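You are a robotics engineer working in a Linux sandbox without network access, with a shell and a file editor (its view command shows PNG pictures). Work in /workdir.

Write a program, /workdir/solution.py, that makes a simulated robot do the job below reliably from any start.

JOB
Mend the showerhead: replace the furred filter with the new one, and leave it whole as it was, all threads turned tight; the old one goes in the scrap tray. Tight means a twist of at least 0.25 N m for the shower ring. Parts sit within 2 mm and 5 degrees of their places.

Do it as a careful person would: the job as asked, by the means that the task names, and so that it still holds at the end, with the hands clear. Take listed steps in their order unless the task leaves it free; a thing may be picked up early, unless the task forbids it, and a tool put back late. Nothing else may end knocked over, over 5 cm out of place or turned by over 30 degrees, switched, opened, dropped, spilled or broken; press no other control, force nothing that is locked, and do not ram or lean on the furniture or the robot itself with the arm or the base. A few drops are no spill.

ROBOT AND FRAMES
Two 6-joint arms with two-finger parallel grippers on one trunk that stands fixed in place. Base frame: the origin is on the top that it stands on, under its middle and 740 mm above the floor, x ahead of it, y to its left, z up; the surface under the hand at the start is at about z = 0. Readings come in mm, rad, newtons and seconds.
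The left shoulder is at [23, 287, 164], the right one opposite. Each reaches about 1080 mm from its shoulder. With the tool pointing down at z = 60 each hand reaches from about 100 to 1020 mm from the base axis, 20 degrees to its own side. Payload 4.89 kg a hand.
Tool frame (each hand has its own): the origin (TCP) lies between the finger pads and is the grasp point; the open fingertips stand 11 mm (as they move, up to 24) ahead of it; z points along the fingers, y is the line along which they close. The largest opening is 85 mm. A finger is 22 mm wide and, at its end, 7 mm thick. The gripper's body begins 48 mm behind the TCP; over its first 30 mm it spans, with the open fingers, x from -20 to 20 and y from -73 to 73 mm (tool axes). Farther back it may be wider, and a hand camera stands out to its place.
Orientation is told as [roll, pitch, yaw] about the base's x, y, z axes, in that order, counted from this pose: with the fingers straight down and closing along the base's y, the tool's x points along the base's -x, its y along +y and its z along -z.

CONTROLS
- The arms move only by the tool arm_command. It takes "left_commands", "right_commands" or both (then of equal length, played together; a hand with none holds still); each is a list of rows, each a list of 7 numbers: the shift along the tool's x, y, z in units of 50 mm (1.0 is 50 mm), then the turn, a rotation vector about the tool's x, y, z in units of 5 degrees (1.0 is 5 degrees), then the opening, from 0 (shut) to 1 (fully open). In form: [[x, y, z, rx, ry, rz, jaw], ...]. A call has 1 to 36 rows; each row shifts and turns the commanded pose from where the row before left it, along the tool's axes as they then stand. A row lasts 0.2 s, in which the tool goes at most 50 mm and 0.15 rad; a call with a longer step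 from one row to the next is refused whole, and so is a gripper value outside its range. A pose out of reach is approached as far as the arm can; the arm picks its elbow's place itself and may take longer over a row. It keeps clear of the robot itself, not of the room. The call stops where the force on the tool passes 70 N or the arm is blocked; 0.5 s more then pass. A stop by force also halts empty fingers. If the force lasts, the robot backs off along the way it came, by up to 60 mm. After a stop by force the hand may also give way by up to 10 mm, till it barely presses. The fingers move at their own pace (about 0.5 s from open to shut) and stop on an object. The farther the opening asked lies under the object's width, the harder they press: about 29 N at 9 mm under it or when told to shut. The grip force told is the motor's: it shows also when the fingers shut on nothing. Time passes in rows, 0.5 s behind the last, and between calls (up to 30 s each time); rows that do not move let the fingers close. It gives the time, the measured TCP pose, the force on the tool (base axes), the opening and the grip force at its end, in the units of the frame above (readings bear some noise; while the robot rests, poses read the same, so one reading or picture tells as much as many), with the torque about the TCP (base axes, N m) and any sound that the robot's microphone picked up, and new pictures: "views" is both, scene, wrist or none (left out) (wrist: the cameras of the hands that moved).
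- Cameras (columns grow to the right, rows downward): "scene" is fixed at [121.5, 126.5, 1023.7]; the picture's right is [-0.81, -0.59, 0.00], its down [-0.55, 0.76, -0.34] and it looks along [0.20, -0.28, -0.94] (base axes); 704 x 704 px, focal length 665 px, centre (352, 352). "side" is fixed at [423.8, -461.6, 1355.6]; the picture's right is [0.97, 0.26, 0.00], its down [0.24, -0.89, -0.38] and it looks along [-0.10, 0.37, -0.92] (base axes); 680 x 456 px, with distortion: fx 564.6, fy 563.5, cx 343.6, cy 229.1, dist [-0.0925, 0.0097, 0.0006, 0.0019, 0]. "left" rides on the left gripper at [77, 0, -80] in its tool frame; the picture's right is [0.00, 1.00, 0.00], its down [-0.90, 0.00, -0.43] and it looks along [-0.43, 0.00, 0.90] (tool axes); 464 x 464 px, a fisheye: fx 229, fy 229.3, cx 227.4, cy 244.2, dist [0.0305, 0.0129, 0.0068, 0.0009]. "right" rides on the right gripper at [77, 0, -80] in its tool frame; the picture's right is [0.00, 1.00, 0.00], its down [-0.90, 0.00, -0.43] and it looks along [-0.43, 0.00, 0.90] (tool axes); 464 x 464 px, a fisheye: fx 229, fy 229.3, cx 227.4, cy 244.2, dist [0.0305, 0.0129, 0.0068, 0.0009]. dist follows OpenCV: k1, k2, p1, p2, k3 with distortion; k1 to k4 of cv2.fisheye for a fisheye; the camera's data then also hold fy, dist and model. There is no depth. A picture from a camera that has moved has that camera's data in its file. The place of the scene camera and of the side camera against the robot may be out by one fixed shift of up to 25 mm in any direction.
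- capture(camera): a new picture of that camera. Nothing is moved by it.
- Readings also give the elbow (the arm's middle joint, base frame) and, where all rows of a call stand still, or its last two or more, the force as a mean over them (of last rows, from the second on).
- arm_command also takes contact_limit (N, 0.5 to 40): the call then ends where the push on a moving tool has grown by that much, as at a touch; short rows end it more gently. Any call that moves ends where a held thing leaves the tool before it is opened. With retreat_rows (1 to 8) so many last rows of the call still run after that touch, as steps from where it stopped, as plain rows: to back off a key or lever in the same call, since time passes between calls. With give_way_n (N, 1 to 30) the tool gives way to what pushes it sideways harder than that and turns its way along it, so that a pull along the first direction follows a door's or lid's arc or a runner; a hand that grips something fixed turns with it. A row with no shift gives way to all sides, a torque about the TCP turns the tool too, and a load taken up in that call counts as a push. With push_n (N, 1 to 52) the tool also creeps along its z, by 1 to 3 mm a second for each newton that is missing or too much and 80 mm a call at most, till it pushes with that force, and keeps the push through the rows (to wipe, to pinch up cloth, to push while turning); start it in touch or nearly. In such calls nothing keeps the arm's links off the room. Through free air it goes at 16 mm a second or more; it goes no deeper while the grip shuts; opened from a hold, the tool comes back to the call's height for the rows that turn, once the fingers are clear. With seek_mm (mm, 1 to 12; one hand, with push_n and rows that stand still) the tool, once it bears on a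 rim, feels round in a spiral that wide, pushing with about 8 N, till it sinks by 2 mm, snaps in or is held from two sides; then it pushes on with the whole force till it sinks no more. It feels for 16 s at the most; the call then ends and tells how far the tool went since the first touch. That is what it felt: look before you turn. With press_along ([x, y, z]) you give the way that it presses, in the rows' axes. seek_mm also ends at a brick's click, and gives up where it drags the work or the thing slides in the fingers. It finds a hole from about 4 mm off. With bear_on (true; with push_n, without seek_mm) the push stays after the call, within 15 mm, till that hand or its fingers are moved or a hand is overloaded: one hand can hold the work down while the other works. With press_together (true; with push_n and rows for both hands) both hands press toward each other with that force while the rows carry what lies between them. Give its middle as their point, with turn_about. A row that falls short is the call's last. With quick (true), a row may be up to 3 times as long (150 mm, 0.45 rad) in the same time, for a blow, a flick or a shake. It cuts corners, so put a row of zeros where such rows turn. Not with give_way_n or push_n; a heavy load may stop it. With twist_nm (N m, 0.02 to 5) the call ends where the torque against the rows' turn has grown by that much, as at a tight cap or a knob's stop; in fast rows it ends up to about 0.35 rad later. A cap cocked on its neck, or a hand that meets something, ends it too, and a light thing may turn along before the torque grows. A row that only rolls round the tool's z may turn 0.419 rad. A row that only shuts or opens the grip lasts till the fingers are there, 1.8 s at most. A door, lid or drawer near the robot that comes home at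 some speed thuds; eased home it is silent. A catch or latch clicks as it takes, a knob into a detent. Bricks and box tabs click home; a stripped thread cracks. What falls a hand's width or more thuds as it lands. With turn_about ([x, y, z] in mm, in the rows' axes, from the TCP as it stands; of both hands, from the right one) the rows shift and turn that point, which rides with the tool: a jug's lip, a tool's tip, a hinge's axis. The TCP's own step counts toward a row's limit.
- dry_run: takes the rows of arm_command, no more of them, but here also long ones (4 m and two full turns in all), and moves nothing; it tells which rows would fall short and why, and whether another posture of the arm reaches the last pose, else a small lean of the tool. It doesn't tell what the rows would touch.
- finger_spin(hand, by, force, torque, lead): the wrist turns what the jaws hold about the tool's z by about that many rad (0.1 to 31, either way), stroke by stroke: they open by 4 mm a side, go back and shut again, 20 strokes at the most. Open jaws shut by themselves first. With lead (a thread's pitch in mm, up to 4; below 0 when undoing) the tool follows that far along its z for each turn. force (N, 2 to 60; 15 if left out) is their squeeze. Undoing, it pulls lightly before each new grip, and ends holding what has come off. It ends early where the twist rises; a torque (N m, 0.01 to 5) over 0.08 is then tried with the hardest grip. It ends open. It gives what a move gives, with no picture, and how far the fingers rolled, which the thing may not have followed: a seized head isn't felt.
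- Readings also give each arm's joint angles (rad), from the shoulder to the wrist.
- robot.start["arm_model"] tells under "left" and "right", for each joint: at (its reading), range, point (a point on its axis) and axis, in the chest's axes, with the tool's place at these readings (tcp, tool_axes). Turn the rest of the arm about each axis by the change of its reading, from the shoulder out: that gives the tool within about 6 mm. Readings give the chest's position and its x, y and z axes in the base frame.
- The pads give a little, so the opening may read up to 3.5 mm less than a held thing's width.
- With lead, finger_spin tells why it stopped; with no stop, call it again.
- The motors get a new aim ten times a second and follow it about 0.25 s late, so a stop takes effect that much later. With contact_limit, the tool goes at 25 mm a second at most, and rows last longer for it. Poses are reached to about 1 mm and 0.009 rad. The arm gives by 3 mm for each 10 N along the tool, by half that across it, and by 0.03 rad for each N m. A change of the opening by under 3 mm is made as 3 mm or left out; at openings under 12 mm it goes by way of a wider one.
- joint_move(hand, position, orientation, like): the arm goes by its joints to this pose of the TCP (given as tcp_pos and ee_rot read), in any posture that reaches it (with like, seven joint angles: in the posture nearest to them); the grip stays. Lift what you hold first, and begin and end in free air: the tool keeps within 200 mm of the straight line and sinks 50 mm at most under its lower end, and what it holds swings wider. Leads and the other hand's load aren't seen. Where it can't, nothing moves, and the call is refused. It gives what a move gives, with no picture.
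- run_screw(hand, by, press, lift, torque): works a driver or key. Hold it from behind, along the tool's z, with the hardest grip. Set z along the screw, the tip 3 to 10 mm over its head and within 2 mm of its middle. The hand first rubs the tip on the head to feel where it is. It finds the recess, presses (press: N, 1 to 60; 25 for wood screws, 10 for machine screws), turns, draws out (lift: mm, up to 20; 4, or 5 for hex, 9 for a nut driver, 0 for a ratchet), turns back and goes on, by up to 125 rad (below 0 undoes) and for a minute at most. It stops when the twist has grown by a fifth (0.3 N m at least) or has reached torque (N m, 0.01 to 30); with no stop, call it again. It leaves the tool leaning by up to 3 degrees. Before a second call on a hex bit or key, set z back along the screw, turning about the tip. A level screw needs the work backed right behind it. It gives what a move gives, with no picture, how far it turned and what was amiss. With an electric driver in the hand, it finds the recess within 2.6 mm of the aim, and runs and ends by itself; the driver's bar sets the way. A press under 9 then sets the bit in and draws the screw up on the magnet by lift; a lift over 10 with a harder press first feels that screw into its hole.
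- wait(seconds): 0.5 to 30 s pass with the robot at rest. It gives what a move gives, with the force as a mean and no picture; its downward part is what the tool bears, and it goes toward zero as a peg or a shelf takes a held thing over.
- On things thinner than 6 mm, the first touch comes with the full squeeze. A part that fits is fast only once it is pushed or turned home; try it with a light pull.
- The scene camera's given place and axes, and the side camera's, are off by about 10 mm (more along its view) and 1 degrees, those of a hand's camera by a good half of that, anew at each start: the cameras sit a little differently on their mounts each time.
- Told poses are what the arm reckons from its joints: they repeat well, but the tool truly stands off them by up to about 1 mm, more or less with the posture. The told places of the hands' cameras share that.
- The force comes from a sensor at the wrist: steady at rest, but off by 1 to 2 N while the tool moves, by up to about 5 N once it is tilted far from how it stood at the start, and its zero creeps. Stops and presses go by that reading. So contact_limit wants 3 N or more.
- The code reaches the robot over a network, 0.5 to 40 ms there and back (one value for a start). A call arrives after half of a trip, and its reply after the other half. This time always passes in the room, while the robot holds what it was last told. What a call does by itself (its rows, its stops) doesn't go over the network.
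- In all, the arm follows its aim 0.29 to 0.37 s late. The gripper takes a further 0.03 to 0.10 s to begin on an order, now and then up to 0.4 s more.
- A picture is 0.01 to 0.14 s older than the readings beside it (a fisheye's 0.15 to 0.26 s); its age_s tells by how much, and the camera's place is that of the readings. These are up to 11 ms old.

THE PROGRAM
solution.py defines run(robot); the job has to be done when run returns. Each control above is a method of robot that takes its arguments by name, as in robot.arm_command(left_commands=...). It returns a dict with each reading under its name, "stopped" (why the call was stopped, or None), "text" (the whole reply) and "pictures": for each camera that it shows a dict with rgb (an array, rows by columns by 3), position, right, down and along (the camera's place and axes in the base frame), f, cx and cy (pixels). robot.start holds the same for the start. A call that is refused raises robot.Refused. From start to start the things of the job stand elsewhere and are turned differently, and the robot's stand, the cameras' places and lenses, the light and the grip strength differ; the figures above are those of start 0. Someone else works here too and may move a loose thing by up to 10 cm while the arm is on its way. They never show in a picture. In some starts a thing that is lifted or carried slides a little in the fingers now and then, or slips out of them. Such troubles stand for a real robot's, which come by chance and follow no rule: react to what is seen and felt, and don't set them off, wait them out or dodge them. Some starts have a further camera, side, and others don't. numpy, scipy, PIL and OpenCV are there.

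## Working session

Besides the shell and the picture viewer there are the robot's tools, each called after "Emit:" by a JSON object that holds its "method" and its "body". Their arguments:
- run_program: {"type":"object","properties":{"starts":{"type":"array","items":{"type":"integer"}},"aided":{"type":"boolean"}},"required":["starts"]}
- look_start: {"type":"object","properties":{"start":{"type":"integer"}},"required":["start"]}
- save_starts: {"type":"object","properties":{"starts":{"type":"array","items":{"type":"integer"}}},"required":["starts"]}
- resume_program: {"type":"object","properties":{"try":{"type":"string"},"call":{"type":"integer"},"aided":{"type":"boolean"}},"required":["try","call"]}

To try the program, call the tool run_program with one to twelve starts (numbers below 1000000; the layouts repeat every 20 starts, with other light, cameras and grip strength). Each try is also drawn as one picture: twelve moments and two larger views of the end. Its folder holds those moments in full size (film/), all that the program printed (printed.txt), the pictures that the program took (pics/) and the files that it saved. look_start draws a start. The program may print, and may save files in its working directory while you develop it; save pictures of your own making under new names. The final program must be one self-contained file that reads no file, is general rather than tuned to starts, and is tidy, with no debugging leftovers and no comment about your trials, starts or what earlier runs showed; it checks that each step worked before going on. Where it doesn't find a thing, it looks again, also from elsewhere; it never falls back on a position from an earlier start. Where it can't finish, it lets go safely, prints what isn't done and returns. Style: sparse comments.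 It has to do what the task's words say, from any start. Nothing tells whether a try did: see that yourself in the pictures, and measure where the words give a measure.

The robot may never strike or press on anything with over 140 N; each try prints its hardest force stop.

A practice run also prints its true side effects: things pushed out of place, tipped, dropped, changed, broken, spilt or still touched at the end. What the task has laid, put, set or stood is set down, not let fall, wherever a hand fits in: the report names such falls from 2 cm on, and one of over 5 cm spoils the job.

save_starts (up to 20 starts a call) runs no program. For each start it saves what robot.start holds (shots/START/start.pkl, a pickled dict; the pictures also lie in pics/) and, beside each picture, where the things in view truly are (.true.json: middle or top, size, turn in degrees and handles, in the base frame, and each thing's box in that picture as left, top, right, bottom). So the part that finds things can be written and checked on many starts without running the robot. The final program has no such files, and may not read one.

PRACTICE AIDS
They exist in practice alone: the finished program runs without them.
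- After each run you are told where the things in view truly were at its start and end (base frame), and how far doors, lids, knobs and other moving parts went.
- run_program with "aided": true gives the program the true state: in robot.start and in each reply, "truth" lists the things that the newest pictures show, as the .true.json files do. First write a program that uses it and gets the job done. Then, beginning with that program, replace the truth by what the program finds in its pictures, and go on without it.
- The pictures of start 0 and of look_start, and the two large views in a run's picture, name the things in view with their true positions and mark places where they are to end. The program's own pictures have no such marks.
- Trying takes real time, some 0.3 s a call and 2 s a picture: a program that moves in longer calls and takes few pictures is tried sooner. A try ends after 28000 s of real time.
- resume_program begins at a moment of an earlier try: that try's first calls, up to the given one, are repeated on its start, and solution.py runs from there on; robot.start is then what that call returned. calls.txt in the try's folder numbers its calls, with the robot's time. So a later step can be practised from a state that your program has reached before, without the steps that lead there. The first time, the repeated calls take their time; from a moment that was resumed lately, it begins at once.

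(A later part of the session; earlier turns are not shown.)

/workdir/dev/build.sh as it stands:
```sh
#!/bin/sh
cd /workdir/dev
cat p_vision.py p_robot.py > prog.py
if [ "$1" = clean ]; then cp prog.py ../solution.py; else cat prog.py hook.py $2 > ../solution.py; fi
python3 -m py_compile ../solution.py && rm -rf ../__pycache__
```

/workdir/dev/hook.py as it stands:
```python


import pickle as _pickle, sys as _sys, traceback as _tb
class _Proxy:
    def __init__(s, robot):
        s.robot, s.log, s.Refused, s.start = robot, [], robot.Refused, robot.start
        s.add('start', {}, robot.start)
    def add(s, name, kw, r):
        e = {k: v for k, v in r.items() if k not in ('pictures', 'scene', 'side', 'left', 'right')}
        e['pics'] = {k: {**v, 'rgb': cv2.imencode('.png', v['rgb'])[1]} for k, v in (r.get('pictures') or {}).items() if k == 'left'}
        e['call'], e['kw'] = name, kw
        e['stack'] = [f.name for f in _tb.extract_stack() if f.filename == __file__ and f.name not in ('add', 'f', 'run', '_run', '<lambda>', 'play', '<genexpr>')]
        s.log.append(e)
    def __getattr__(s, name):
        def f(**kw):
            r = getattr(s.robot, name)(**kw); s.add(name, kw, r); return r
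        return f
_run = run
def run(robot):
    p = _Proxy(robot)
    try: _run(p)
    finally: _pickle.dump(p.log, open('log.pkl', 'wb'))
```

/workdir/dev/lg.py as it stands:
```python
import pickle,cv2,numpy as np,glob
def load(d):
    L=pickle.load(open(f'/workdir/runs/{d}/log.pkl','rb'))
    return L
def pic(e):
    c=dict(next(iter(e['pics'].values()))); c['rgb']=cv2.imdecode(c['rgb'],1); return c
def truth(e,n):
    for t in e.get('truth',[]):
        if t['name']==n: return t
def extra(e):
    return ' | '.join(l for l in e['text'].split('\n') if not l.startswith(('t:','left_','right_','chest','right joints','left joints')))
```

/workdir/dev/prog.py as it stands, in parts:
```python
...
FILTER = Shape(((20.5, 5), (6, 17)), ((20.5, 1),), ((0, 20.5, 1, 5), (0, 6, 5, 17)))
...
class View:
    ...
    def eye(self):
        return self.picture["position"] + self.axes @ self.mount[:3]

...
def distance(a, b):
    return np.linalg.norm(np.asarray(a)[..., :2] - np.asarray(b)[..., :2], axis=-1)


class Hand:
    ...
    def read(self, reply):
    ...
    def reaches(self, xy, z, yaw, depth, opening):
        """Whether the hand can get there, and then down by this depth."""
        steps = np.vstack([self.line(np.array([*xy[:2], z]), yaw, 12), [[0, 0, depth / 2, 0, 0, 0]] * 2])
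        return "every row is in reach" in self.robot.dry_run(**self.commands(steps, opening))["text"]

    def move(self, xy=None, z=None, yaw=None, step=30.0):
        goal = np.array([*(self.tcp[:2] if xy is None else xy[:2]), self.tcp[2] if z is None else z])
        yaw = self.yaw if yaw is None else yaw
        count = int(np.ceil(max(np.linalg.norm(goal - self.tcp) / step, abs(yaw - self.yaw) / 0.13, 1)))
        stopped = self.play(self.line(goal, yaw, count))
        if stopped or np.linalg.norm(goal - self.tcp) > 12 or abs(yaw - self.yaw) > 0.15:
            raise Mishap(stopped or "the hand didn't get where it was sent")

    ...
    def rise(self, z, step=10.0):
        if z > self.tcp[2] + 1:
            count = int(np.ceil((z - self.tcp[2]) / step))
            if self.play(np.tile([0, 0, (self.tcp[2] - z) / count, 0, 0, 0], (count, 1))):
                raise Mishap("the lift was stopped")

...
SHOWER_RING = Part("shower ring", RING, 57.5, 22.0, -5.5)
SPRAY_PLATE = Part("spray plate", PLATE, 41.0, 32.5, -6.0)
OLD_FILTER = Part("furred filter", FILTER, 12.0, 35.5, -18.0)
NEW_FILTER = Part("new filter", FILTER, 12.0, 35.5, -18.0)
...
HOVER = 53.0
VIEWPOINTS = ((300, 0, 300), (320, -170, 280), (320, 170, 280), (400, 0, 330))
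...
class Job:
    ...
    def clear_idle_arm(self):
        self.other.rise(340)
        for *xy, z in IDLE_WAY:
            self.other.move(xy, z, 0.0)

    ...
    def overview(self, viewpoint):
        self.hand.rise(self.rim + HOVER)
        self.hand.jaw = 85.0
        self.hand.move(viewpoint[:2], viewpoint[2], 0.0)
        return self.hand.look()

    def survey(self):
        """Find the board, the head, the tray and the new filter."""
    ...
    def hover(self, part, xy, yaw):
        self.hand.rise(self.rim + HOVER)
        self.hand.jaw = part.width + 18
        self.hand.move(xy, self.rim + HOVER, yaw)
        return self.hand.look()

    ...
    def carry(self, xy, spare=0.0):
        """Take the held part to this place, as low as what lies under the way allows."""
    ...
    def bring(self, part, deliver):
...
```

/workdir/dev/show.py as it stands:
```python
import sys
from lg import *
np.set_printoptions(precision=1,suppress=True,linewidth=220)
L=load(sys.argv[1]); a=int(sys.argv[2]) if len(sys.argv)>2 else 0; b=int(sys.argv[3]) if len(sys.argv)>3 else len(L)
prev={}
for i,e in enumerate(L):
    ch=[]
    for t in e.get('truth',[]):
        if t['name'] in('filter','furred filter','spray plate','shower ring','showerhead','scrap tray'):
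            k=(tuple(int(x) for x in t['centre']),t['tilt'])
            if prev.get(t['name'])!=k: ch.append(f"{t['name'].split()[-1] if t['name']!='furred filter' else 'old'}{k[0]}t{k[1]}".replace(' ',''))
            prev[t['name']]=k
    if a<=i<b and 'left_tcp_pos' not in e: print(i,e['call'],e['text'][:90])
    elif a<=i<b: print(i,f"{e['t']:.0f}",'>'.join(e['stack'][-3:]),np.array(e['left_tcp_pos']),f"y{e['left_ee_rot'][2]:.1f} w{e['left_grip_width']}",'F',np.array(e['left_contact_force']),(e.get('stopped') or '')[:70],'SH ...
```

View /tmp/a.png

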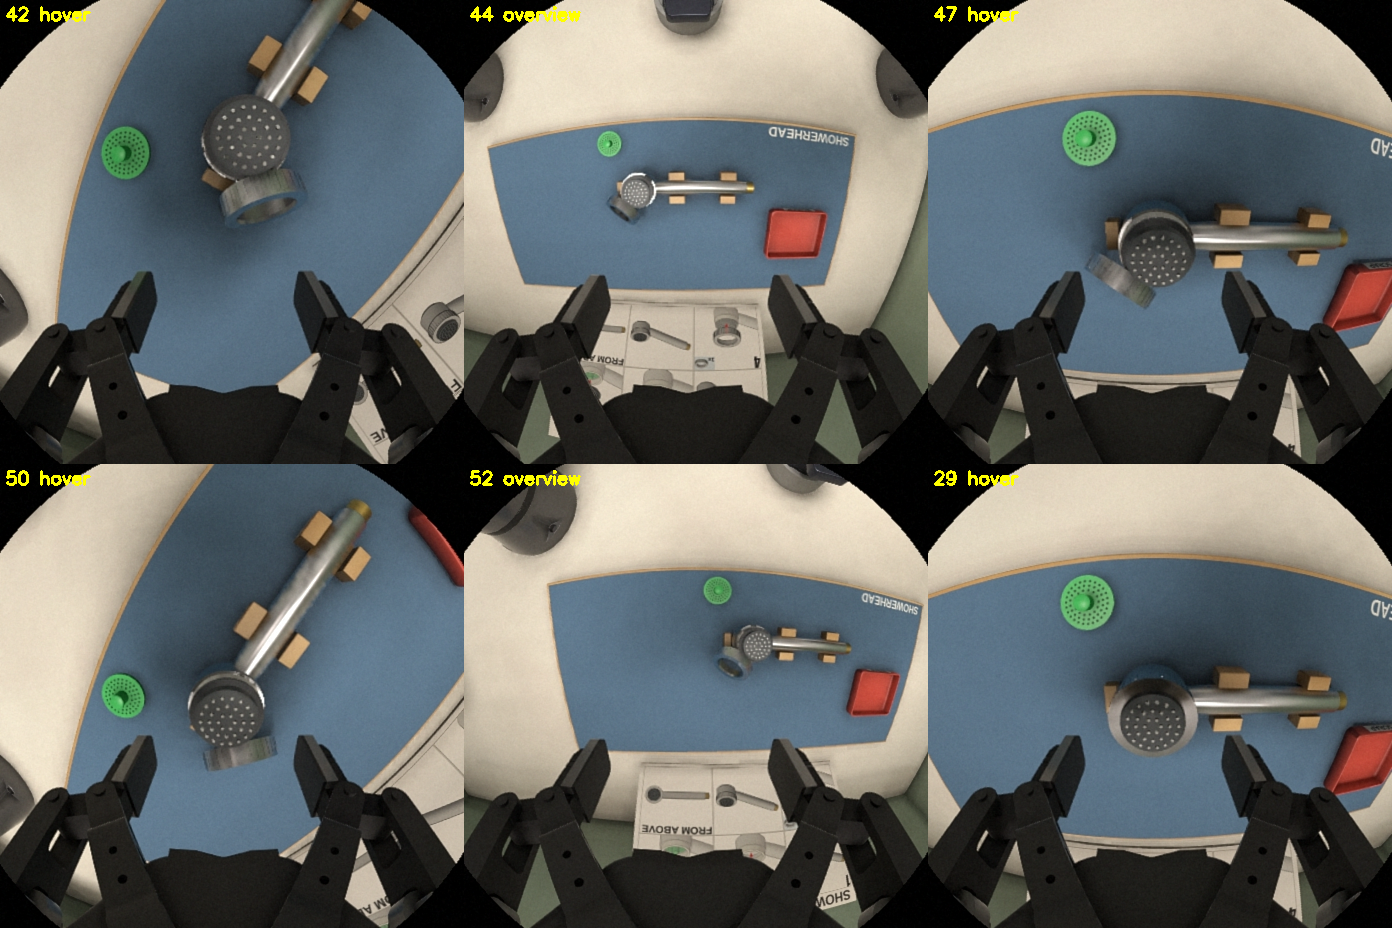

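```bash
cd /workdir/dev; cat > t20.py <<'EOF'
import glob,os
from lg import *
for d in sorted(glob.glob('../runs/0[012]*_start*')):
    r=os.path.basename(d)
    if not os.path.exists(d+'/log.pkl') or r[:3] in('019','020','022'): continue
    try: L=load(r)
    except Exception: continue
    for i,e in enumerate(L):
        if 'left the tool' in (e.get('stopped') or ''):
            prev=[x for x in L[:i] if 'truth' in x][-1]
            ch=[(t['name'],t['centre'],t['tilt']) for t in e.get('truth',[]) if t['name'] in('filter','furred filter','spray plate','shower ring')]
            print(r,i,'>'.join(e.get('stack',[])[-3:]),e['left_tcp_pos'],ch)
EOF
python3 t20.py; cat drop.py mkdrop.sh k1.py
```

```text
018_start60 32 park>carry>move [298.7, -79.9, 91.3] [('filter', [233.0, -166.0, 21.0], 0), ('spray plate', [299.0, -79.0, 55.0], 0), ('shower ring', [300.0, -79.0, 54.0], 0)]
018_start74 98 insert>carry>move [269.4, -189.3, 93.1] [('filter', [241.0, -217.0, 21.0], 0), ('spray plate', [411.0, 11.0, 21.0], 0), ('shower ring', [368.0, -201.0, 20.0], 0)]
018_start74 184 insert>carry>move [365.8, -202.1, 61.2] [('filter', [300.0, -79.0, 43.0], 0), ('spray plate', [301.0, -81.0, 55.0], 0), ('shower ring', [366.0, -201.0, 20.0], 0)]
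021_start93 153 insert>carry>move [394.6, -266.0, 72.4] [('filter', [300.0, -80.0, 43.0], 0), ('spray plate', [300.0, -80.0, 55.0], 0), ('shower ring', [394.0, -268.0, 20.0], 0)]
021_start98 55 park>set_down>lower [408.3, 17.9, 69.6] [('filter', [197.0, -38.0, 21.0], 0), ('spray plate', [410.0, 18.0, 21.0], 0), ('shower ring', [357.0, -136.0, 20.0], 0)]
021_start98 126 insert>carry>move [408.4, 17.9, 73.4] [('filter', [300.0, -30.0, 43.0], 0), ('spray plate', [409.0, 16.0, 21.0], 0), ('shower ring', [357.0, -136.0, 20.0], 0), ('furred filter', [382.0, 239.0, 25.0], 0)]
023_start123 111 insert>carry>move [410.2, -41.8, 81.2] [('filter', [300.0, -80.0, 43.0], 0), ('spray plate', [410.0, -41.0, 21.0], 0), ('shower ring', [327.0, -204.0, 20.0], 0), ('furred filter', [381.0, 189.0, 25.0], 0)]
023_start133 37 park>carry>move [325.2, -147.2, 93.5] [('filter', [225.0, -128.0, 21.0], 0), ('spray plate', [299.0, -77.0, 55.0], 0), ('shower ring', [331.0, -107.0, 40.0], 55)]


def restore(robot, state='/workdir/dev/state62.pkl'):
    job = Job(robot); st = STATE
    job.hand.mount[:] = st['mount']; job.board = Board.__new__(Board); job.board.__dict__.update({k: np.array(v) for k, v in st['board'].items()})
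    for k in ('head', 'tray', 'first_place'): setattr(job, k, np.array(st[k]))
    job.grey = st['grey']
    job.places = {SHOWER_RING: None, SPRAY_PLATE: None, OLD_FILTER: None, NEW_FILTER: None}
    for p, xy in zip(job.places, PLACES): job.places[p] = np.array(xy, float)
    return job
TRUE = {'shower ring': 'shower ring', 'spray plate': 'spray plate', 'furred filter': 'furred filter', 'new filter': 'filter'}
def true(job, part):
    for t in job.hand.reply.get('truth', []):
        if t['name'] == TRUE[part.name]: return [int(x) for x in t['centre']], t['tilt']
def drop(job, part, angle, offset, inward=True):
    h = job.hand; d = np.array([np.cos(np.radians(angle)), np.sin(np.radians(angle))])
    s = -1 if inward else 1
    job.carry(job.head[:2]); z = h.tcp[2]
    h.move(job.head[:2] + d * (offset - s * 22), z)
    step = np.r_[s * d * 20, 0] @ h.tool
    rows = [[*(step / 50).tolist(), 0, 0, 0, o / 85] for o in (h.jaw, part.width + 25, part.width + 25)]
    h.jaw = part.width + 25
    h.read(h.robot.arm_command(left_commands=rows)); h.rise(job.rim + HOVER); h.look()
    job.held = None; job.places[part] = h.tcp[:2]
    print('DROP', part.name, angle, offset, true(job, part), flush=True)
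def _run(robot):
    job = restore(robot)
    try: trials(job)
    except (Unfinished, Mishap) as e: print('STOP', e)
#!/bin/sh
# mkdrop.sh trialfile call  -> solution.py for resume_program 018_start62 at that call
cd /workdir/dev; ./build.sh drop drop.py
python3 - $1 $2 <<'PY'
import pickle,sys,numpy as np
from lg import *
st=pickle.load(open('state62.pkl','rb'))
def plain(x): return {k:plain(v) for k,v in x.items()} if isinstance(x,dict) else np.round(x,5).tolist()
L=load('018_start62'); T={}
for e in L[:int(sys.argv[2])+1]: T.update({t['name']:t['centre'][:2] for t in e.get('truth',[]) if 'centre' in t})
open('../solution.py','a').write(f"\nSTATE={plain(st)}\nPLACES={[T.get(n,T['spray plate']) for n in ('shower ring','spray plate','furred filter','filter')]}\n"+open(sys.argv[1]).read())
PY
def trials(job):
    for a, o in ((-100, 50), (-100, 42), (180, 34), (0, 28), (-100, 22), (-60, 14), (75, 40), (75, 60)):
        job.bring(NEW_FILTER, lambda p: drop(job, p, a, o))
    job.bring(NEW_FILTER, job.park)
```

```bash
cd /workdir/dev; python3 - <<'EOF'
from lg import *
L=load('023_start133')
for t in L[42]['truth']: print(t)
print(L[37]['text'][-600:])
EOF
cat ../runs/023_start133/printed.txt | head; ls ../runs/023_start133
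```

```text
{'name': 'filter', 'centre': [225.0, -128.0, 21.0], 'size': [41.0, 41.0, 18.0], 'yaw': -13.0, 'tilt': 0, 'foot_top_z': [12.0, 30.0]}
{'name': 'spray plate', 'centre': [299.0, -77.0, 55.0], 'size': [49.0, 49.0, 18.0], 'yaw': -88.0, 'tilt': 0, 'foot_top_z': [46.0, 64.0]}
{'name': 'shower ring', 'centre': [331.0, -107.0, 40.0], 'size': [58.0, 58.0, 15.0], 'yaw': 3.0, 'tilt': 55, 'foot_top_z': [4.0, 77.0]}
{'name': 'scrap', 'top': [380.0, 190.0, 16.0], 'size': [104.0, 84.0], 'yaw': -90.0}
{'name': 'blue work board', 'centre': [350.0, -50.0, 16.0], 'size': [700.0, 320.0, 32.0], 'yaw': -90.0, 'tilt': 0, 'foot_top_z': [0.0, 32.0]}
{'name': 'showerhead', 'centre': [300.0, -2.0, 32.0], 'size': [207.0, 54.0, 40.0], 'yaw': -90.0, 'tilt': 0, 'foot_top_z': [12.0, 52.0]}
{'name': 'showerhead leaflet', 'centre': [642.0, -64.0, 133.0], 'size': [420.0, 193.0, 265.0], 'yaw': -92.0, 'tilt': 0, 'foot_top_z': [0.0, 265.0]}
{'name': 'scrap tray', 'centre': [380.0, 190.0, 23.0], 'size': [110.0, 90.0, 22.0], 'yaw': -90.0, 'tilt': 0, 'foot_top_z': [12.0, 34.0]}
.573, 2.662]
left_elbow: [165.9, 270.1, 547.9]
right_tcp_pos: [39.9, -190.6, 701.3]
right_ee_rot: [0.0, 0.0, 0.0]
right_contact_force: [0.0, 0.6, -0.4]
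right_moment: [-0.06, 0.01, 0.0]
right_grip_width: 85.0
right_grasp_force: 0.1
right_joint angles: [1.038, -0.161, 0.0, 0.569, 0.408, 1.571, 1.038]
right_elbow: [19.0, -475.1, 583.9]
left joints allow a turn about the tool's z of: [5.585, -0.349]
chest position: [0.2, -0.0, 164.0]
chest axes: [[1.0, 0.0, 0.0], [0.0, 1.0, 0.0], [0.0, 0.0, 1.0]]
stopped in row 4 (left hand): the held thing left the tool; the commanded pose is now the measured one
Trying again: stopped in row 4 (left hand): the held thing left the tool; the commanded pose is now the measured one.
Stopped: the shower ring wasn't found. Not done: take the ring off, take the spray plate out, scrap the furred filter, fit the new filter, fit the spray plate, screw the ring on tight, slide the head back to its place.
calls.txt
film
film.png
log.pkl
pics
printed.txt
solution.py
```

```bash
cd /workdir/dev; cat > k2.py <<'EOF'


TRUE = {'shower ring': 'shower ring', 'spray plate': 'spray plate', 'furred filter': 'furred filter', 'new filter': 'filter'}
def true(job, part):
    for t in job.hand.reply.get('truth', []):
        if t['name'] == TRUE[part.name]: return [int(x) for x in t['centre']], t['tilt']
def drop(job, part, angle, offset, inward=True):
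    h = job.hand; d = np.array([np.cos(np.radians(angle)), np.sin(np.radians(angle))])
    s = -1 if inward else 1
    job.carry(job.head[:2]); z = h.tcp[2]
    h.move(job.head[:2] + d * (offset - s * 22), z)
    step = np.r_[s * d * 20, 0] @ h.tool
    rows = [[*(step / 50).tolist(), 0, 0, 0, o / 85] for o in (h.jaw, part.width + 25, part.width + 25)]
    h.jaw = part.width + 25
    h.read(h.robot.arm_command(left_commands=rows)); h.rise(job.rim + HOVER)
    job.held = None; job.places[part] = h.tcp[:2]
def shots(job, part):
    job.overview(VIEWPOINTS[0]); t = true(job, part)
    if t is None: return t
    job.places[part] = np.array(t[0][:2], float)
    if t[1] > 3:
        for yaw in (np.pi / 2, 0, -np.pi / 2, -np.pi):
            if job.hand.reaches(t[0], job.rim + HOVER, yaw, 1, 60):
                job.hover(part, np.array(t[0][:2], float), yaw)
    return t
def _run(robot):
    job = Job(robot); rng = np.random.default_rng(int(abs(robot.start['left_tcp_pos'][0] * 10)))
    job.clear_idle_arm(); job.survey()
    robot.log[0]['mount'], robot.log[0]['head'] = job.hand.mount.copy(), job.head.copy()
    az = rng.permutation([-50, 25, 160, -125]) + rng.uniform(-15, 15, 4)
    for part, a in zip((SHOWER_RING, SPRAY_PLATE, OLD_FILTER, NEW_FILTER), az):
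        o, inward = rng.uniform(18, 46), rng.random() < (0.5 if part.shape is not FILTER else part is NEW_FILTER)
        try: job.bring(part, lambda p: drop(job, p, a, o, inward))
        except (Unfinished, Mishap) as e: print('STOP', e); return
        t = shots(job, part)
        print(part.name.split()[0], f'az{a:.0f} o{o:.0f}', 'in' if inward else 'out', t and (int(distance(t[0], job.head)), t[0][2], t[1]))
EOF
./build.sh dev k2.py
```

```text
(no output)
```

Emit:
{"method": "run_program", "body": {"starts": [60,62,63,65,66,69,70,73,75,83,98,108], "aided": true}}

```text
start 60: the program ran to its end; ended at 278 s after 145 calls; force stops 0; side effects: none; picture: runs/024_start60/film.png
truly, at the start (base frame, mm): filter middle [233.0, -166.0, 21.0], turned 171.0 degrees; spray plate middle [300.0, -80.0, 55.0], turned -90.0 degrees; shower ring middle [300.0, -80.0, 50.0], turned -90.0 degrees; scrap top [380.0, 190.0, 16.0], turned -90.0 degrees; showerhead leaflet middle [631.0, -12.0, 133.0], turned -92.0 degrees; scrap tray middle [380.0, 190.0, 23.0], turned -90.0 degrees; blue work board middle [350.0, -50.0, 16.0], turned -90.0 degrees; showerhead middle [300.0, -4.0, 32.0], turned -90.0 degrees
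truly, at the end (base frame, mm): filter middle [334.0, -110.0, 21.0], turned 165.0 degrees; spray plate middle [375.0, -59.0, 21.0], turned -70.0 degrees; shower ring middle [282.0, -109.0, 26.0], turned 27.0 degrees; furred filter middle [240.0, -60.0, 22.0], turned -116.0 degrees; scrap top [380.0, 190.0, 16.0], turned -90.0 degrees; showerhead middle [300.0, 20.0, 32.0], turned -89.0 degrees; blue work board middle [350.0, -50.0, 16.0], turned -90.0 degrees; scrap tray middle [380.0, 190.0, 23.0], turned -90.0 degrees; showerhead leaflet middle [631.0, -12.0, 133.0], turned -92.0 degrees
shower az-129 o32 in (48, 38, 47)
spray az18 o37 in (77, 21, 180)
furred az161 o45 out (62, 22, 140)
Trying again: the new filter wasn't caught.
new az-47 o45 in (45, 21, 0)

start 62: the program ran to its end; ended at 255 s after 130 calls; force stops 0; side effects: none; picture: runs/024_start62/film.png
truly, at the start (base frame, mm): filter middle [234.0, -257.0, 21.0], turned 60.0 degrees; spray plate middle [300.0, -80.0, 55.0], turned -90.0 degrees; shower ring middle [300.0, -80.0, 50.0], turned -90.0 degrees; scrap top [380.0, 190.0, 16.0], turned -90.0 degrees; showerhead leaflet middle [638.0, -30.0, 133.0], turned -89.0 degrees; scrap tray middle [380.0, 190.0, 23.0], turned -90.0 degrees; blue work board middle [350.0, -50.0, 16.0], turned -90.0 degrees; showerhead middle [300.0, -4.0, 32.0], turned -90.0 degrees
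truly, at the end (base frame, mm): filter middle [254.0, -75.0, 32.0], turned 64.0 degrees; spray plate middle [355.0, -132.0, 21.0], turned -175.0 degrees; shower ring middle [222.0, -111.0, 20.0], turned -151.0 degrees; furred filter middle [300.0, -80.0, 43.0], turned -61.0 degrees; scrap top [380.0, 190.0, 16.0], turned -90.0 degrees; showerhead middle [299.0, -3.0, 32.0], turned -90.0 degrees; blue work board middle [350.0, -50.0, 16.0], turned -90.0 degrees; scrap tray middle [380.0, 190.0, 23.0], turned -90.0 degrees; showerhead leaflet middle [638.0, -30.0, 133.0], turned -89.0 degrees
truly, parts that move: letter box door of flat 7 turns from 0 (shut) to 88 (open) degrees: 0 at the start, 0 to 0 on the way, 0 at the end; letter flap of flat 7 turns from 0 (shut) to 80 (open) degrees: -0 at the start, -0 to -0 on the way, -0 at the end
shower az-125 o32 out (84, 20, 180)
spray az-41 o33 in (75, 21, 180)
furred az14 o30 out (0, 43, 0)
new az173 o35 in (45, 32, 46)

start 63: the program ran to its end; ended at 278 s after 145 calls; force stops 0; side effects: none; picture: runs/024_start63/film.png
truly, at the start (base frame, mm): filter middle [209.0, -208.0, 21.0], turned -89.0 degrees; spray plate middle [300.0, -80.0, 55.0], turned -90.0 degrees; shower ring middle [300.0, -80.0, 50.0], turned -90.0 degrees; scrap top [380.0, 190.0, 16.0], turned -90.0 degrees; showerhead leaflet middle [629.0, -25.0, 133.0], turned -89.0 degrees; scrap tray middle [380.0, 190.0, 23.0], turned -90.0 degrees; blue work board middle [350.0, -50.0, 16.0], turned -90.0 degrees; showerhead middle [300.0, -4.0, 32.0], turned -90.0 degrees
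truly, at the end (base frame, mm): filter middle [343.0, -128.0, 22.0], turned -100.0 degrees; spray plate middle [346.0, -66.0, 31.0], turned -91.0 degrees; shower ring middle [240.0, -156.0, 20.0], turned -88.0 degrees; furred filter middle [235.0, -60.0, 22.0], turned -114.0 degrees; scrap top [380.0, 190.0, 16.0], turned -90.0 degrees; blue work board middle [350.0, -50.0, 16.0], turned -90.0 degrees; showerhead middle [300.0, -3.0, 32.0], turned -90.0 degrees; showerhead leaflet middle [629.0, -25.0, 133.0], turned -89.0 degrees; scrap tray middle [380.0, 190.0, 23.0], turned -90.0 degrees
shower az-128 o45 out (96, 20, 180)
spray az15 o35 in (47, 31, 37)
furred az158 o37 out (68, 22, 140)
new az-59 o20 in (64, 22, 140)

start 65: the program ran to its end; ended at 268 s after 138 calls; force stops 0; side effects: none; picture: runs/024_start65/film.png
truly, at the start (base frame, mm): filter middle [205.0, -185.0, 21.0], turned -36.0 degrees; spray plate middle [300.0, -80.0, 55.0], turned -90.0 degrees; shower ring middle [300.0, -80.0, 50.0], turned -90.0 degrees; scrap top [380.0, 190.0, 16.0], turned -90.0 degrees; showerhead leaflet middle [636.0, -8.0, 133.0], turned -92.0 degrees; scrap tray middle [380.0, 190.0, 23.0], turned -90.0 degrees
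truly, at the end (base frame, mm): filter middle [205.0, -186.0, 21.0], turned -35.0 degrees; spray plate middle [203.0, -197.0, 29.0], turned 33.0 degrees; shower ring middle [366.0, -130.0, 20.0], turned 94.0 degrees; furred filter middle [313.0, -76.0, 61.0], turned -90.0 degrees; scrap top [380.0, 190.0, 16.0], turned -90.0 degrees; showerhead middle [299.0, -4.0, 32.0], turned -90.0 degrees; blue work board middle [350.0, -50.0, 16.0], turned -90.0 degrees; scrap tray middle [380.0, 190.0, 23.0], turned -90.0 degrees; showerhead leaflet middle [636.0, -8.0, 133.0], turned -92.0 degrees
shower az-38 o23 in (83, 20, 180)
spray az-134 o36 in (151, 29, 28)
furred az17 o18 out (14, 61, 0)
STOP the new filter wasn't found

start 66: the program ran to its end; ended at 260 s after 137 calls; force stops 0; side effects: none; picture: runs/024_start66/film.png
truly, at the start (base frame, mm): filter middle [280.0, -184.0, 21.0], turned -56.0 degrees; spray plate middle [300.0, -80.0, 55.0], turned -90.0 degrees; shower ring middle [300.0, -80.0, 50.0], turned -90.0 degrees; scrap top [380.0, 190.0, 16.0], turned -90.0 degrees; showerhead leaflet middle [645.0, -7.0, 133.0], turned -90.0 degrees; scrap tray middle [380.0, 190.0, 23.0], turned -90.0 degrees; showerhead middle [300.0, -4.0, 32.0], turned -90.0 degrees; blue work board middle [350.0, -50.0, 16.0], turned -90.0 degrees; letter flap of flat 7 middle [262.0, -646.0, 300.0], turned to -0.0 degrees (shut 0.0, open 80.0); letter box door of flat 5 middle [262.0, -646.0, 392.0], turned to 0.0 degrees (shut 0.0, open 88.0); letter box door of flat 7 middle [262.0, -646.0, 267.0], turned to 0.0 degrees (shut 0.0, open 88.0); letter flap of flat 5 middle [262.0, -646.0, 425.0], turned to -0.0 degrees (shut 0.0, open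 80.0)
truly, at the end (base frame, mm): filter middle [231.0, -110.0, 22.0], turned -81.0 degrees; spray plate middle [216.0, -68.0, 21.0], turned -104.0 degrees; shower ring middle [368.0, -56.0, 20.0], turned 176.0 degrees; furred filter middle [358.0, -104.0, 22.0], turned -86.0 degrees; showerhead middle [300.0, -3.0, 32.0], turned -90.0 degrees; blue work board middle [350.0, -50.0, 16.0], turned -90.0 degrees; scrap tray middle [380.0, 190.0, 23.0], turned -90.0 degrees; showerhead leaflet middle [645.0, -7.0, 133.0], turned -90.0 degrees
truly, parts that move: letter flap of flat 7 turns from 0 (shut) to 80 (open) degrees: -0 at the start, -0 to -0 on the way, -0 at the end; letter box door of flat 5 turns from 0 (shut) to 88 (open) degrees: 0 at the start, 0 to 0 on the way, 0 at the end; letter box door of flat 7 turns from 0 (shut) to 88 (open) degrees: 0 at the start, 0 to 0 on the way, 0 at the end; letter flap of flat 5 turns from 0 (shut) to 80 (open) degrees: -0 at the start, -0 to -0 on the way, -0 at the end
shower az18 o39 in (41, 40, 56)
spray az174 o44 out (83, 21, 180)
furred az-43 o39 out (63, 22, 140)
new az-121 o23 in (75, 22, 140)

start 69: the program ran to its end; ended at 298 s after 149 calls; force stops 0; side effects: none; picture: runs/024_start69/film.png
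truly, at the start (base frame, mm): filter middle [218.0, -96.0, 21.0], turned 123.0 degrees; spray plate middle [300.0, -30.0, 55.0], turned -90.0 degrees; shower ring middle [300.0, -30.0, 50.0], turned -90.0 degrees; scrap top [380.0, 240.0, 16.0], turned -90.0 degrees; scrap tray middle [380.0, 240.0, 23.0], turned -90.0 degrees; showerhead leaflet middle [636.0, 25.0, 133.0], turned -89.0 degrees; letter box door of flat 7 middle [262.0, -596.0, 267.0], turned to 0.0 degrees (shut 0.0, open 88.0); letter flap of flat 7 middle [262.0, -596.0, 300.0], turned to -0.0 degrees (shut 0.0, open 80.0); blue work board middle [350.0, 0.0, 16.0], turned -90.0 degrees; showerhead middle [300.0, 46.0, 32.0], turned -90.0 degrees
truly, at the end (base frame, mm): filter middle [320.0, -69.0, 33.0], turned 134.0 degrees; spray plate middle [249.0, -89.0, 21.0], turned -41.0 degrees; shower ring middle [475.0, 34.0, 20.0], turned -63.0 degrees; furred filter middle [385.0, -36.0, 22.0], turned 21.0 degrees; scrap top [380.0, 240.0, 16.0], turned -90.0 degrees; blue work board middle [350.0, 0.0, 16.0], turned -90.0 degrees; showerhead middle [299.0, 47.0, 32.0], turned -90.0 degrees; showerhead leaflet middle [636.0, 25.0, 133.0], turned -89.0 degrees; scrap tray middle [380.0, 240.0, 23.0], turned -90.0 degrees
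truly, parts that move: letter box door of flat 7 turns from 0 (shut) to 88 (open) degrees: 0 at the start, 0 to 0 on the way, 0 at the end; letter flap of flat 7 turns from 0 (shut) to 80 (open) degrees: -0 at the start, -0 to -0 on the way, -0 at the end; letter box door of flat 5 turns from 0 (shut) to 88 (open) degrees: 0 at the start, 0 to 0 on the way, 0 at the end
shower az38 o22 in (186, 20, 180)
spray az-131 o45 out (82, 25, 168)
furred az157 o22 out (11, 61, 0)
Trying again: the fingers met something on their way to the new filter.
Trying again: the fingers met something on their way to the new filter.
new az-60 o29 in (43, 33, 54)

start 70: the program ran to its end; ended at 303 s after 167 calls; force stops 0; side effects: none; picture: runs/024_start70/film.png
truly, at the start (base frame, mm): filter middle [273.0, -189.0, 21.0], turned 142.0 degrees; spray plate middle [300.0, -80.0, 55.0], turned -90.0 degrees; shower ring middle [300.0, -80.0, 50.0], turned -90.0 degrees; scrap top [380.0, 190.0, 16.0], turned -90.0 degrees; showerhead leaflet middle [634.0, -77.0, 133.0], turned -91.0 degrees; scrap tray middle [380.0, 190.0, 23.0], turned -90.0 degrees; blue work board middle [350.0, -50.0, 16.0], turned -90.0 degrees; showerhead middle [300.0, -4.0, 32.0], turned -90.0 degrees; letter box door of flat 5 middle [262.0, -646.0, 392.0], turned to 0.0 degrees (shut 0.0, open 88.0); letter flap of flat 5 middle [262.0, -646.0, 425.0], turned to -0.0 degrees (shut 0.0, open 80.0); letter flap of flat 7 middle [262.0, -646.0, 300.0], turned to -0.0 degrees (shut 0.0, open 80.0); letter box door of flat 7 middle [262.0, -646.0, 267.0], turned to 0.0 degrees (shut 0.0, open 88.0)
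truly, at the end (base frame, mm): filter middle [273.0, -189.0, 21.0], turned 142.0 degrees; spray plate middle [299.0, -79.0, 55.0], turned -90.0 degrees; shower ring middle [298.0, -83.0, 57.0], turned 6.0 degrees; scrap top [380.0, 190.0, 16.0], turned -90.0 degrees; showerhead middle [300.0, -3.0, 32.0], turned -90.0 degrees; blue work board middle [350.0, -50.0, 16.0], turned -90.0 degrees; scrap tray middle [380.0, 190.0, 23.0], turned -90.0 degrees; showerhead leaflet middle [634.0, -77.0, 133.0], turned -91.0 degrees
truly, parts that move: letter box door of flat 5 turns from 0 (shut) to 88 (open) degrees: 0 at the start, 0 to 0 on the way, 0 at the end; letter flap of flat 5 turns from 0 (shut) to 80 (open) degrees: -0 at the start, -0 to -0 on the way, -0 at the end; letter flap of flat 7 turns from 0 (shut) to 80 (open) degrees: -0 at the start, -0 to -0 on the way, -0 at the end; letter box door of flat 7 turns from 0 (shut) to 88 (open) degrees: 0 at the start, 0 to 0 on the way, 0 at the end; letter box door of flat 8 turns from 0 (shut) to 88 (open) degrees: 0 at the start, 0 to 0 on the way, 0 at the end; letter box lock of flat 5 turns from 0 (shut) to 90 (open) degrees: 0 at the start, 0 to 0 on the way, 0 at the end; letter flap of flat 8 turns from 0 (shut) to 80 (open) degrees: -0 at the start, -0 to -0 on the way, -0 at the end; letter box lock of flat 8 turns from 0 (shut) to 90 (open) degrees: 0 at the start, 0 to 0 on the way, 0 at the end
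shower az-114 o23 out (3, 57, 20)
STOP the spray plate wasn't found

start 73: the program ran to its end; ended at 251 s after 128 calls; force stops 0; side effects: none; picture: runs/024_start73/film.png
truly, at the start (base frame, mm): filter middle [225.0, -128.0, 21.0], turned -13.0 degrees; spray plate middle [300.0, -80.0, 55.0], turned -90.0 degrees; shower ring middle [300.0, -80.0, 50.0], turned -90.0 degrees; scrap top [380.0, 190.0, 16.0], turned -90.0 degrees; showerhead leaflet middle [642.0, -64.0, 133.0], turned -92.0 degrees; scrap tray middle [380.0, 190.0, 23.0], turned -90.0 degrees; blue work board middle [350.0, -50.0, 16.0], turned -90.0 degrees; showerhead middle [300.0, -4.0, 32.0], turned -90.0 degrees
truly, at the end (base frame, mm): filter middle [347.0, -64.0, 21.0], turned -11.0 degrees; spray plate middle [219.0, -58.0, 21.0], turned -121.0 degrees; shower ring middle [238.0, -170.0, 20.0], turned -113.0 degrees; furred filter middle [360.0, -143.0, 22.0], turned -171.0 degrees; scrap top [380.0, 190.0, 16.0], turned -90.0 degrees; showerhead middle [300.0, -4.0, 32.0], turned -90.0 degrees; blue work board middle [350.0, -50.0, 16.0], turned -90.0 degrees; scrap tray middle [380.0, 190.0, 23.0], turned -90.0 degrees; showerhead leaflet middle [642.0, -64.0, 133.0], turned -92.0 degrees
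shower az-130 o44 out (109, 22, 174)
spray az160 o37 out (84, 21, 180)
furred az-47 o43 out (86, 22, 140)
new az18 o41 in (49, 21, 0)

start 75: the program ran to its end; ended at 402 s after 263 calls; force stops 0; side effects: none; picture: runs/024_start75/film.png
truly, at the start (base frame, mm): filter middle [253.0, -167.0, 21.0], turned -99.0 degrees; spray plate middle [300.0, -80.0, 55.0], turned -90.0 degrees; shower ring middle [300.0, -80.0, 50.0], turned -90.0 degrees; scrap top [380.0, 190.0, 16.0], turned -90.0 degrees; showerhead leaflet middle [625.0, -85.0, 133.0], turned -90.0 degrees; scrap tray middle [380.0, 190.0, 23.0], turned -90.0 degrees; blue work board middle [350.0, -50.0, 16.0], turned -90.0 degrees; showerhead middle [300.0, -4.0, 32.0], turned -90.0 degrees
truly, at the end (base frame, mm): filter middle [253.0, -167.0, 21.0], turned -99.0 degrees; spray plate middle [303.0, -78.0, 60.0], turned -88.0 degrees; shower ring middle [251.0, -58.0, 33.0], turned 12.0 degrees; scrap top [380.0, 190.0, 16.0], turned -90.0 degrees; showerhead middle [300.0, -2.0, 32.0], turned -90.0 degrees; blue work board middle [350.0, -50.0, 16.0], turned -90.0 degrees; scrap tray middle [380.0, 190.0, 23.0], turned -90.0 degrees; showerhead leaflet middle [625.0, -85.0, 133.0], turned -90.0 degrees
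shower az153 o43 in (54, 33, 32)
spray az15 o20 out (3, 60, 18)
STOP the furred filter wasn't found

start 83: the program ran to its end; ended at 260 s after 134 calls; force stops 0; side effects: none; picture: runs/024_start83/film.png
truly, at the start (base frame, mm): filter middle [209.0, -208.0, 21.0], turned -89.0 degrees; spray plate middle [300.0, -80.0, 55.0], turned -90.0 degrees; shower ring middle [300.0, -80.0, 50.0], turned -90.0 degrees; scrap top [380.0, 190.0, 16.0], turned -90.0 degrees; showerhead leaflet middle [629.0, -25.0, 133.0], turned -89.0 degrees; scrap tray middle [380.0, 190.0, 23.0], turned -90.0 degrees; blue work board middle [350.0, -50.0, 16.0], turned -90.0 degrees; showerhead middle [300.0, -4.0, 32.0], turned -90.0 degrees; letter box door of flat 7 middle [262.0, -646.0, 267.0], turned to 0.0 degrees (shut 0.0, open 88.0); letter flap of flat 7 middle [262.0, -646.0, 300.0], turned to -0.0 degrees (shut 0.0, open 80.0)
truly, at the end (base frame, mm): filter middle [258.0, -61.0, 31.0], turned -98.0 degrees; spray plate middle [365.0, -48.0, 24.0], turned -45.0 degrees; shower ring middle [413.0, -38.0, 20.0], turned 146.0 degrees; furred filter middle [249.0, -145.0, 22.0], turned 147.0 degrees; scrap top [380.0, 190.0, 16.0], turned -90.0 degrees; showerhead middle [300.0, -3.0, 32.0], turned -90.0 degrees; blue work board middle [350.0, -50.0, 16.0], turned -90.0 degrees; scrap tray middle [380.0, 190.0, 23.0], turned -90.0 degrees; showerhead leaflet middle [629.0, -25.0, 133.0], turned -89.0 degrees
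truly, parts that move: letter box door of flat 7 turns from 0 (shut) to 88 (open) degrees: 0 at the start, 0 to 0 on the way, 0 at the end; letter flap of flat 7 turns from 0 (shut) to 80 (open) degrees: -0 at the start, -0 to -0 on the way, -0 at the end
shower az-37 o42 out (120, 20, 0)
spray az28 o27 out (72, 24, 171)
furred az-133 o43 out (83, 22, 140)
new az155 o38 in (45, 31, 44)

start 98: the program ran to its end; ended at 256 s after 127 calls; force stops 0; side effects: none; picture: runs/024_start98/film.png
truly, at the start (base frame, mm): filter middle [197.0, -38.0, 21.0], turned -47.0 degrees; spray plate middle [300.0, -30.0, 55.0], turned -90.0 degrees; shower ring middle [300.0, -30.0, 50.0], turned -90.0 degrees; scrap top [380.0, 240.0, 16.0], turned -90.0 degrees; showerhead leaflet middle [637.0, -22.0, 133.0], turned -89.0 degrees; scrap tray middle [380.0, 240.0, 23.0], turned -90.0 degrees; blue work board middle [350.0, 0.0, 16.0], turned -90.0 degrees; showerhead middle [300.0, 46.0, 32.0], turned -90.0 degrees
truly, at the end (base frame, mm): filter middle [351.0, 19.0, 21.0], turned -56.0 degrees; spray plate middle [338.0, -60.0, 31.0], turned -96.0 degrees; shower ring middle [320.0, -4.0, 51.0], turned -15.0 degrees; furred filter middle [287.0, -73.0, 32.0], turned -49.0 degrees; scrap top [380.0, 240.0, 16.0], turned -90.0 degrees; showerhead middle [300.0, 46.0, 32.0], turned -89.0 degrees; blue work board middle [350.0, 0.0, 16.0], turned -90.0 degrees; scrap tray middle [380.0, 240.0, 23.0], turned -90.0 degrees; showerhead leaflet middle [637.0, -22.0, 133.0], turned -89.0 degrees
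shower az150 o30 in (39, 40, 59)
spray az-41 o34 in (46, 31, 37)
furred az-130 o27 out (43, 33, 52)
new az39 o41 in (71, 21, 0)

start 108: the program ran to its end; ended at 298 s after 172 calls; force stops 0; side effects: none; picture: runs/024_start108/film.png
truly, at the start (base frame, mm): filter middle [182.0, -72.0, 21.0], turned -57.0 degrees; spray plate middle [250.0, -80.0, 55.0], turned -90.0 degrees; shower ring middle [250.0, -80.0, 50.0], turned -90.0 degrees; scrap top [330.0, 190.0, 16.0], turned -90.0 degrees; showerhead leaflet middle [596.0, -129.0, 133.0], turned -89.0 degrees; scrap tray middle [330.0, 190.0, 23.0], turned -90.0 degrees
truly, at the end (base frame, mm): filter middle [182.0, -72.0, 21.0], turned -57.0 degrees; spray plate middle [167.0, -57.0, 30.0], turned 150.0 degrees; shower ring middle [327.0, -30.0, 20.0], turned -125.0 degrees; furred filter middle [240.0, -92.0, 61.0], turned -90.0 degrees; scrap top [330.0, 190.0, 16.0], turned -90.0 degrees; scrap tray middle [330.0, 190.0, 23.0], turned -90.0 degrees; showerhead middle [250.0, -2.0, 32.0], turned -90.0 degrees; blue work board middle [300.0, -50.0, 16.0], turned -90.0 degrees; showerhead leaflet middle [596.0, -129.0, 133.0], turned -89.0 degrees
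shower az36 o28 out (91, 20, 180)
spray az149 o31 out (84, 30, 147)
furred az-128 o31 out (16, 61, 0)
Trying again: stopped in row 4 (left hand): the arm was blocked; the commanded pose is now the measured one.
Trying again: stopped in row 2 (left hand): the arm was blocked (forearm on something outside); the commanded pose is now the measured one.
Trying again: stopped in row 2 (left hand): the arm was blocked; the commanded pose is now the measured one.
Trying again: stopped in row 2 (left hand): the arm was blocked; the commanded pose is now the measured one.
Trying again: stopped in row 2 (left hand): the arm was blocked; the commanded pose is now the measured one.
Trying again: stopped in row 4 (left hand): the arm was blocked; the commanded pose is now the measured one.
Trying again: stopped in row 2 (left hand): the arm was blocked (forearm on something outside); the commanded pose is now the measured one.
Trying again: stopped in row 2 (left hand): the arm was blocked (forearm on something outside); the commanded pose is now the measured one.
STOP the new filter couldn't be handled
```

```bash
cd /workdir/dev; python3 show.py 024_start108 128 150 | cut -c1-210; python3 - <<'EOF'
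from lg import *
L=load('024_start108')
for i,e in enumerate(L):
    if 'blocked' in (e.get('stopped') or ''): print(i,e['left_tcp_pos'],e['left_ee_rot'],e['left_joint angles'],e['left_elbow'])
EOF
```

```text
128 254 locate>overview>move [321.1 170.3 279.4] y-0.0 w85.3 F [ 0.1 -1.  -0.2]    
129 255 locate>overview>look [321.3 170.2 279.5] y-0.0 w85.3 F [ 0.1 -1.3 -0.3]    
130 dry_run every row is in reach
131 256 examine>hover>move [300.4 130.5 250.9] y-0.1 w29.9 F [ 0.6 -0.2  0.4] stopped in row 4 (left hand): the arm was blocked; the commanded pose    
132 dry_run every row is in reach
133 257 examine>hover>move [300.2 129.2 249.5] y-0.1 w29.9 F [ 0.5 -0.5  0.2] stopped in row 2 (left hand): the arm was blocked (forearm on somethin   
134 dry_run every row is in reach
135 258 examine>hover>move [298.8 125.6 246.4] y-0.1 w29.9 F [ 0.5 -0.6 -0.3] stopped in row 2 (left hand): the arm was blocked; the commanded pose    
136 dry_run every row is in reach
137 259 examine>hover>move [296.5 120.6 242.8] y-0.1 w29.9 F [ 0.7  0.3 -0.3] stopped in row 2 (left hand): the arm was blocked; the commanded pose    
138 dry_run every row is in reach
139 261 examine>hover>move [293.  103.3 238.7] y-0.1 w29.9 F [ 0.9  0.5 -0.7] stopped in row 2 (left hand): the arm was blocked; the commanded pose    
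140 dry_run every row is in reach
141 263 examine>hover>move [178.  -66.9 104.2] y-0.5 w29.9 F [ 1.2 -0.4 -0.3]    
142 264 examine>hover>look [178.  -67.  104.2] y-0.5 w29.9 F [ 1.5 -0.5  0.1]    
143 267 locate>overview>move [300.1   0.  300.8] y-0.0 w85.3 F [ 1.1 -1.  -0.5]    
144 268 locate>overview>look [300.2   0.1 300.8] y-0.0 w85.3 F [ 1.1 -1.2 -0.5]    
145 dry_run every row is in reach
146 270 examine>hover>move [189.5 -75.7 103.5] y-0.5 w29.6 F [ 1.1 -0.9 -0.1]    
147 271 examine>hover>look [189.5 -75.5 103.7] y-0.5 w29.6 F [ 1.2 -0.6  0. ]    
148 dry_run every row is in reach
149 272 examine>hover>move [249.3 -78.  104. ] y-0.5 w29.6 F [ 0.5 -0.5 -0.3]    
131 [300.4, 130.5, 250.9] [0.003, 0.0, -0.085] [0.515, -0.316, 0.0, 2.08, 1.761, 1.574, 0.429] [-59.0, 478.9, 568.0]
133 [300.2, 129.2, 249.5] [0.003, 0.002, -0.087] [0.518, -0.314, 0.0, 2.08, 1.765, 1.573, 0.431] [-56.9, 479.1, 567.9]
135 [298.8, 125.6, 246.4] [0.005, 0.002, -0.094] [0.531, -0.305, 0.0, 2.084, 1.773, 1.574, 0.436] [-54.0, 478.9, 569.1]
137 [296.5, 120.6, 242.8] [0.007, 0.002, -0.099] [0.546, -0.297, 0.0, 2.086, 1.785, 1.576, 0.447] [-50.2, 477.9, 570.9]
139 [293.0, 103.3, 238.7] [0.01, 0.003, -0.108] [0.593, -0.258, 0.0, 2.068, 1.803, 1.578, 0.485] [-34.0, 474.9, 575.0]
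168 [303.1, 138.4, 256.2] [0.01, -0.004, -0.066] [0.496, -0.33, 0.0, 2.075, 1.744, 1.58, 0.429] [-65.2, 479.0, 565.9]
170 [303.3, 137.5, 255.5] [0.009, -0.004, -0.068] [0.499, -0.328, 0.0, 2.075, 1.747, 1.581, 0.431] [-64.1, 479.0, 565.9]
172 [303.7, 136.7, 255.2] [0.01, -0.005, -0.068] [0.503, -0.326, 0.0, 2.075, 1.751, 1.583, 0.435] [-62.9, 479.1, 567.0]
```

View /workdir/runs/024_start108/film.png

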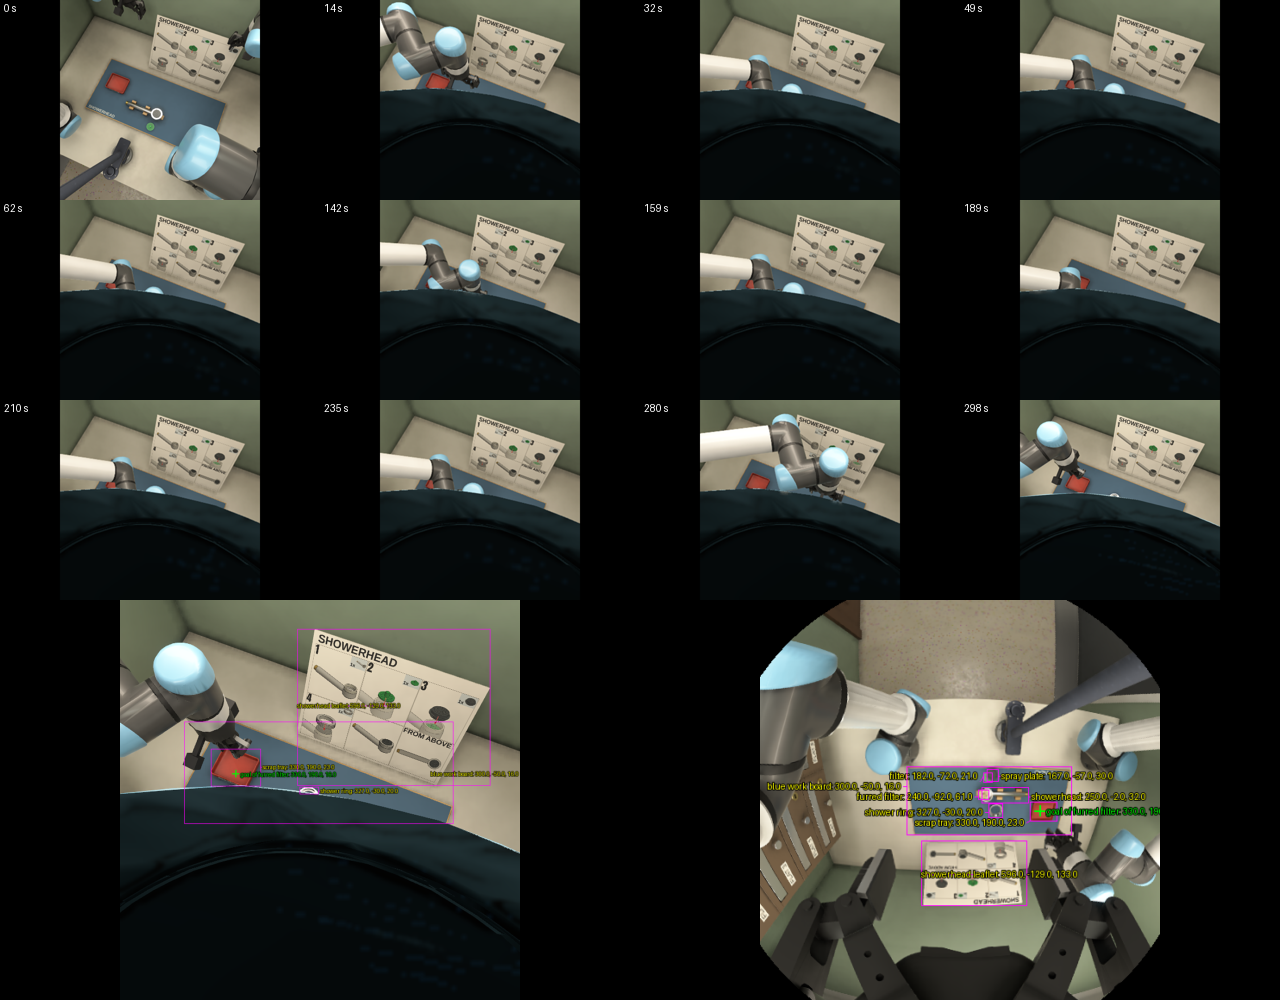

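```bash
cd /workdir/dev; cat > kin.py <<'EOF'
import pickle,numpy as np
from scipy.spatial.transform import Rotation as R
from scipy.optimize import least_squares
S=pickle.load(open('/workdir/shots/0/start.pkl','rb')); M=S['arm_model']; CH=np.array(S['chest position'])
def fk(side,q):
    m=M[side]; Rm=np.eye(3); t=np.zeros(3); pts=[]
    for j,a in zip(m['joints'],q):
        p=Rm@np.array(j['point'])+t; pts.append(p+CH); r=R.from_rotvec(Rm@np.array(j['axis'])*(a-j['at'])).as_matrix()
        Rm=r@Rm; t=r@(t-p)+p
    return Rm@np.array(m['tcp'])+t+CH, Rm@np.array(m['tool_axes']).T, np.array(pts)
def ik(side,p,T,q0=None):
    q0=np.array(S[side+'_joint angles']) if q0 is None else q0
    def full(x): return np.r_[x[:2],0,x[2:]]
    def f(x):
        a,b,_=fk(side,full(x)); return np.r_[a-p,200*R.from_matrix(b.T@T).as_rotvec()]
    r=least_squares(f,np.delete(q0,2)); return full(r.x),np.abs(r.fun).max()
def down(yaw): return R.from_rotvec([0,0,yaw]).as_matrix()@np.diag([-1.,1,-1])
if __name__=='__main__':
    np.set_printoptions(precision=2,suppress=True,linewidth=200)
    print(M['left'].keys()); 
    for j in M['left']['joints']: print(j)
    print(fk('left',S['left_joint angles']))
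    for z in (60,105,200,300):
        print('z',z,'  x ->',list(range(150,560,50)))
        for y in range(300,-101,-50):
            print(f'{y:5d}',[int(fk('left',ik('left',np.array([x,y,z]),down(0))[0])[2][3][1]) for x in range(150,560,50)])
EOF
python3 kin.py
```

```text
dict_keys(['at', 'range', 'point', 'axis', 'slides', 'tcp', 'tool_axes'])Traceback (most recent call last):
  File "/workdir/dev/kin.py", line 21, in <module>
    for j in M['left']['joints']: print(j)
             ~~~~~~~~~^^^^^^^^^^
KeyError: 'joints'
```

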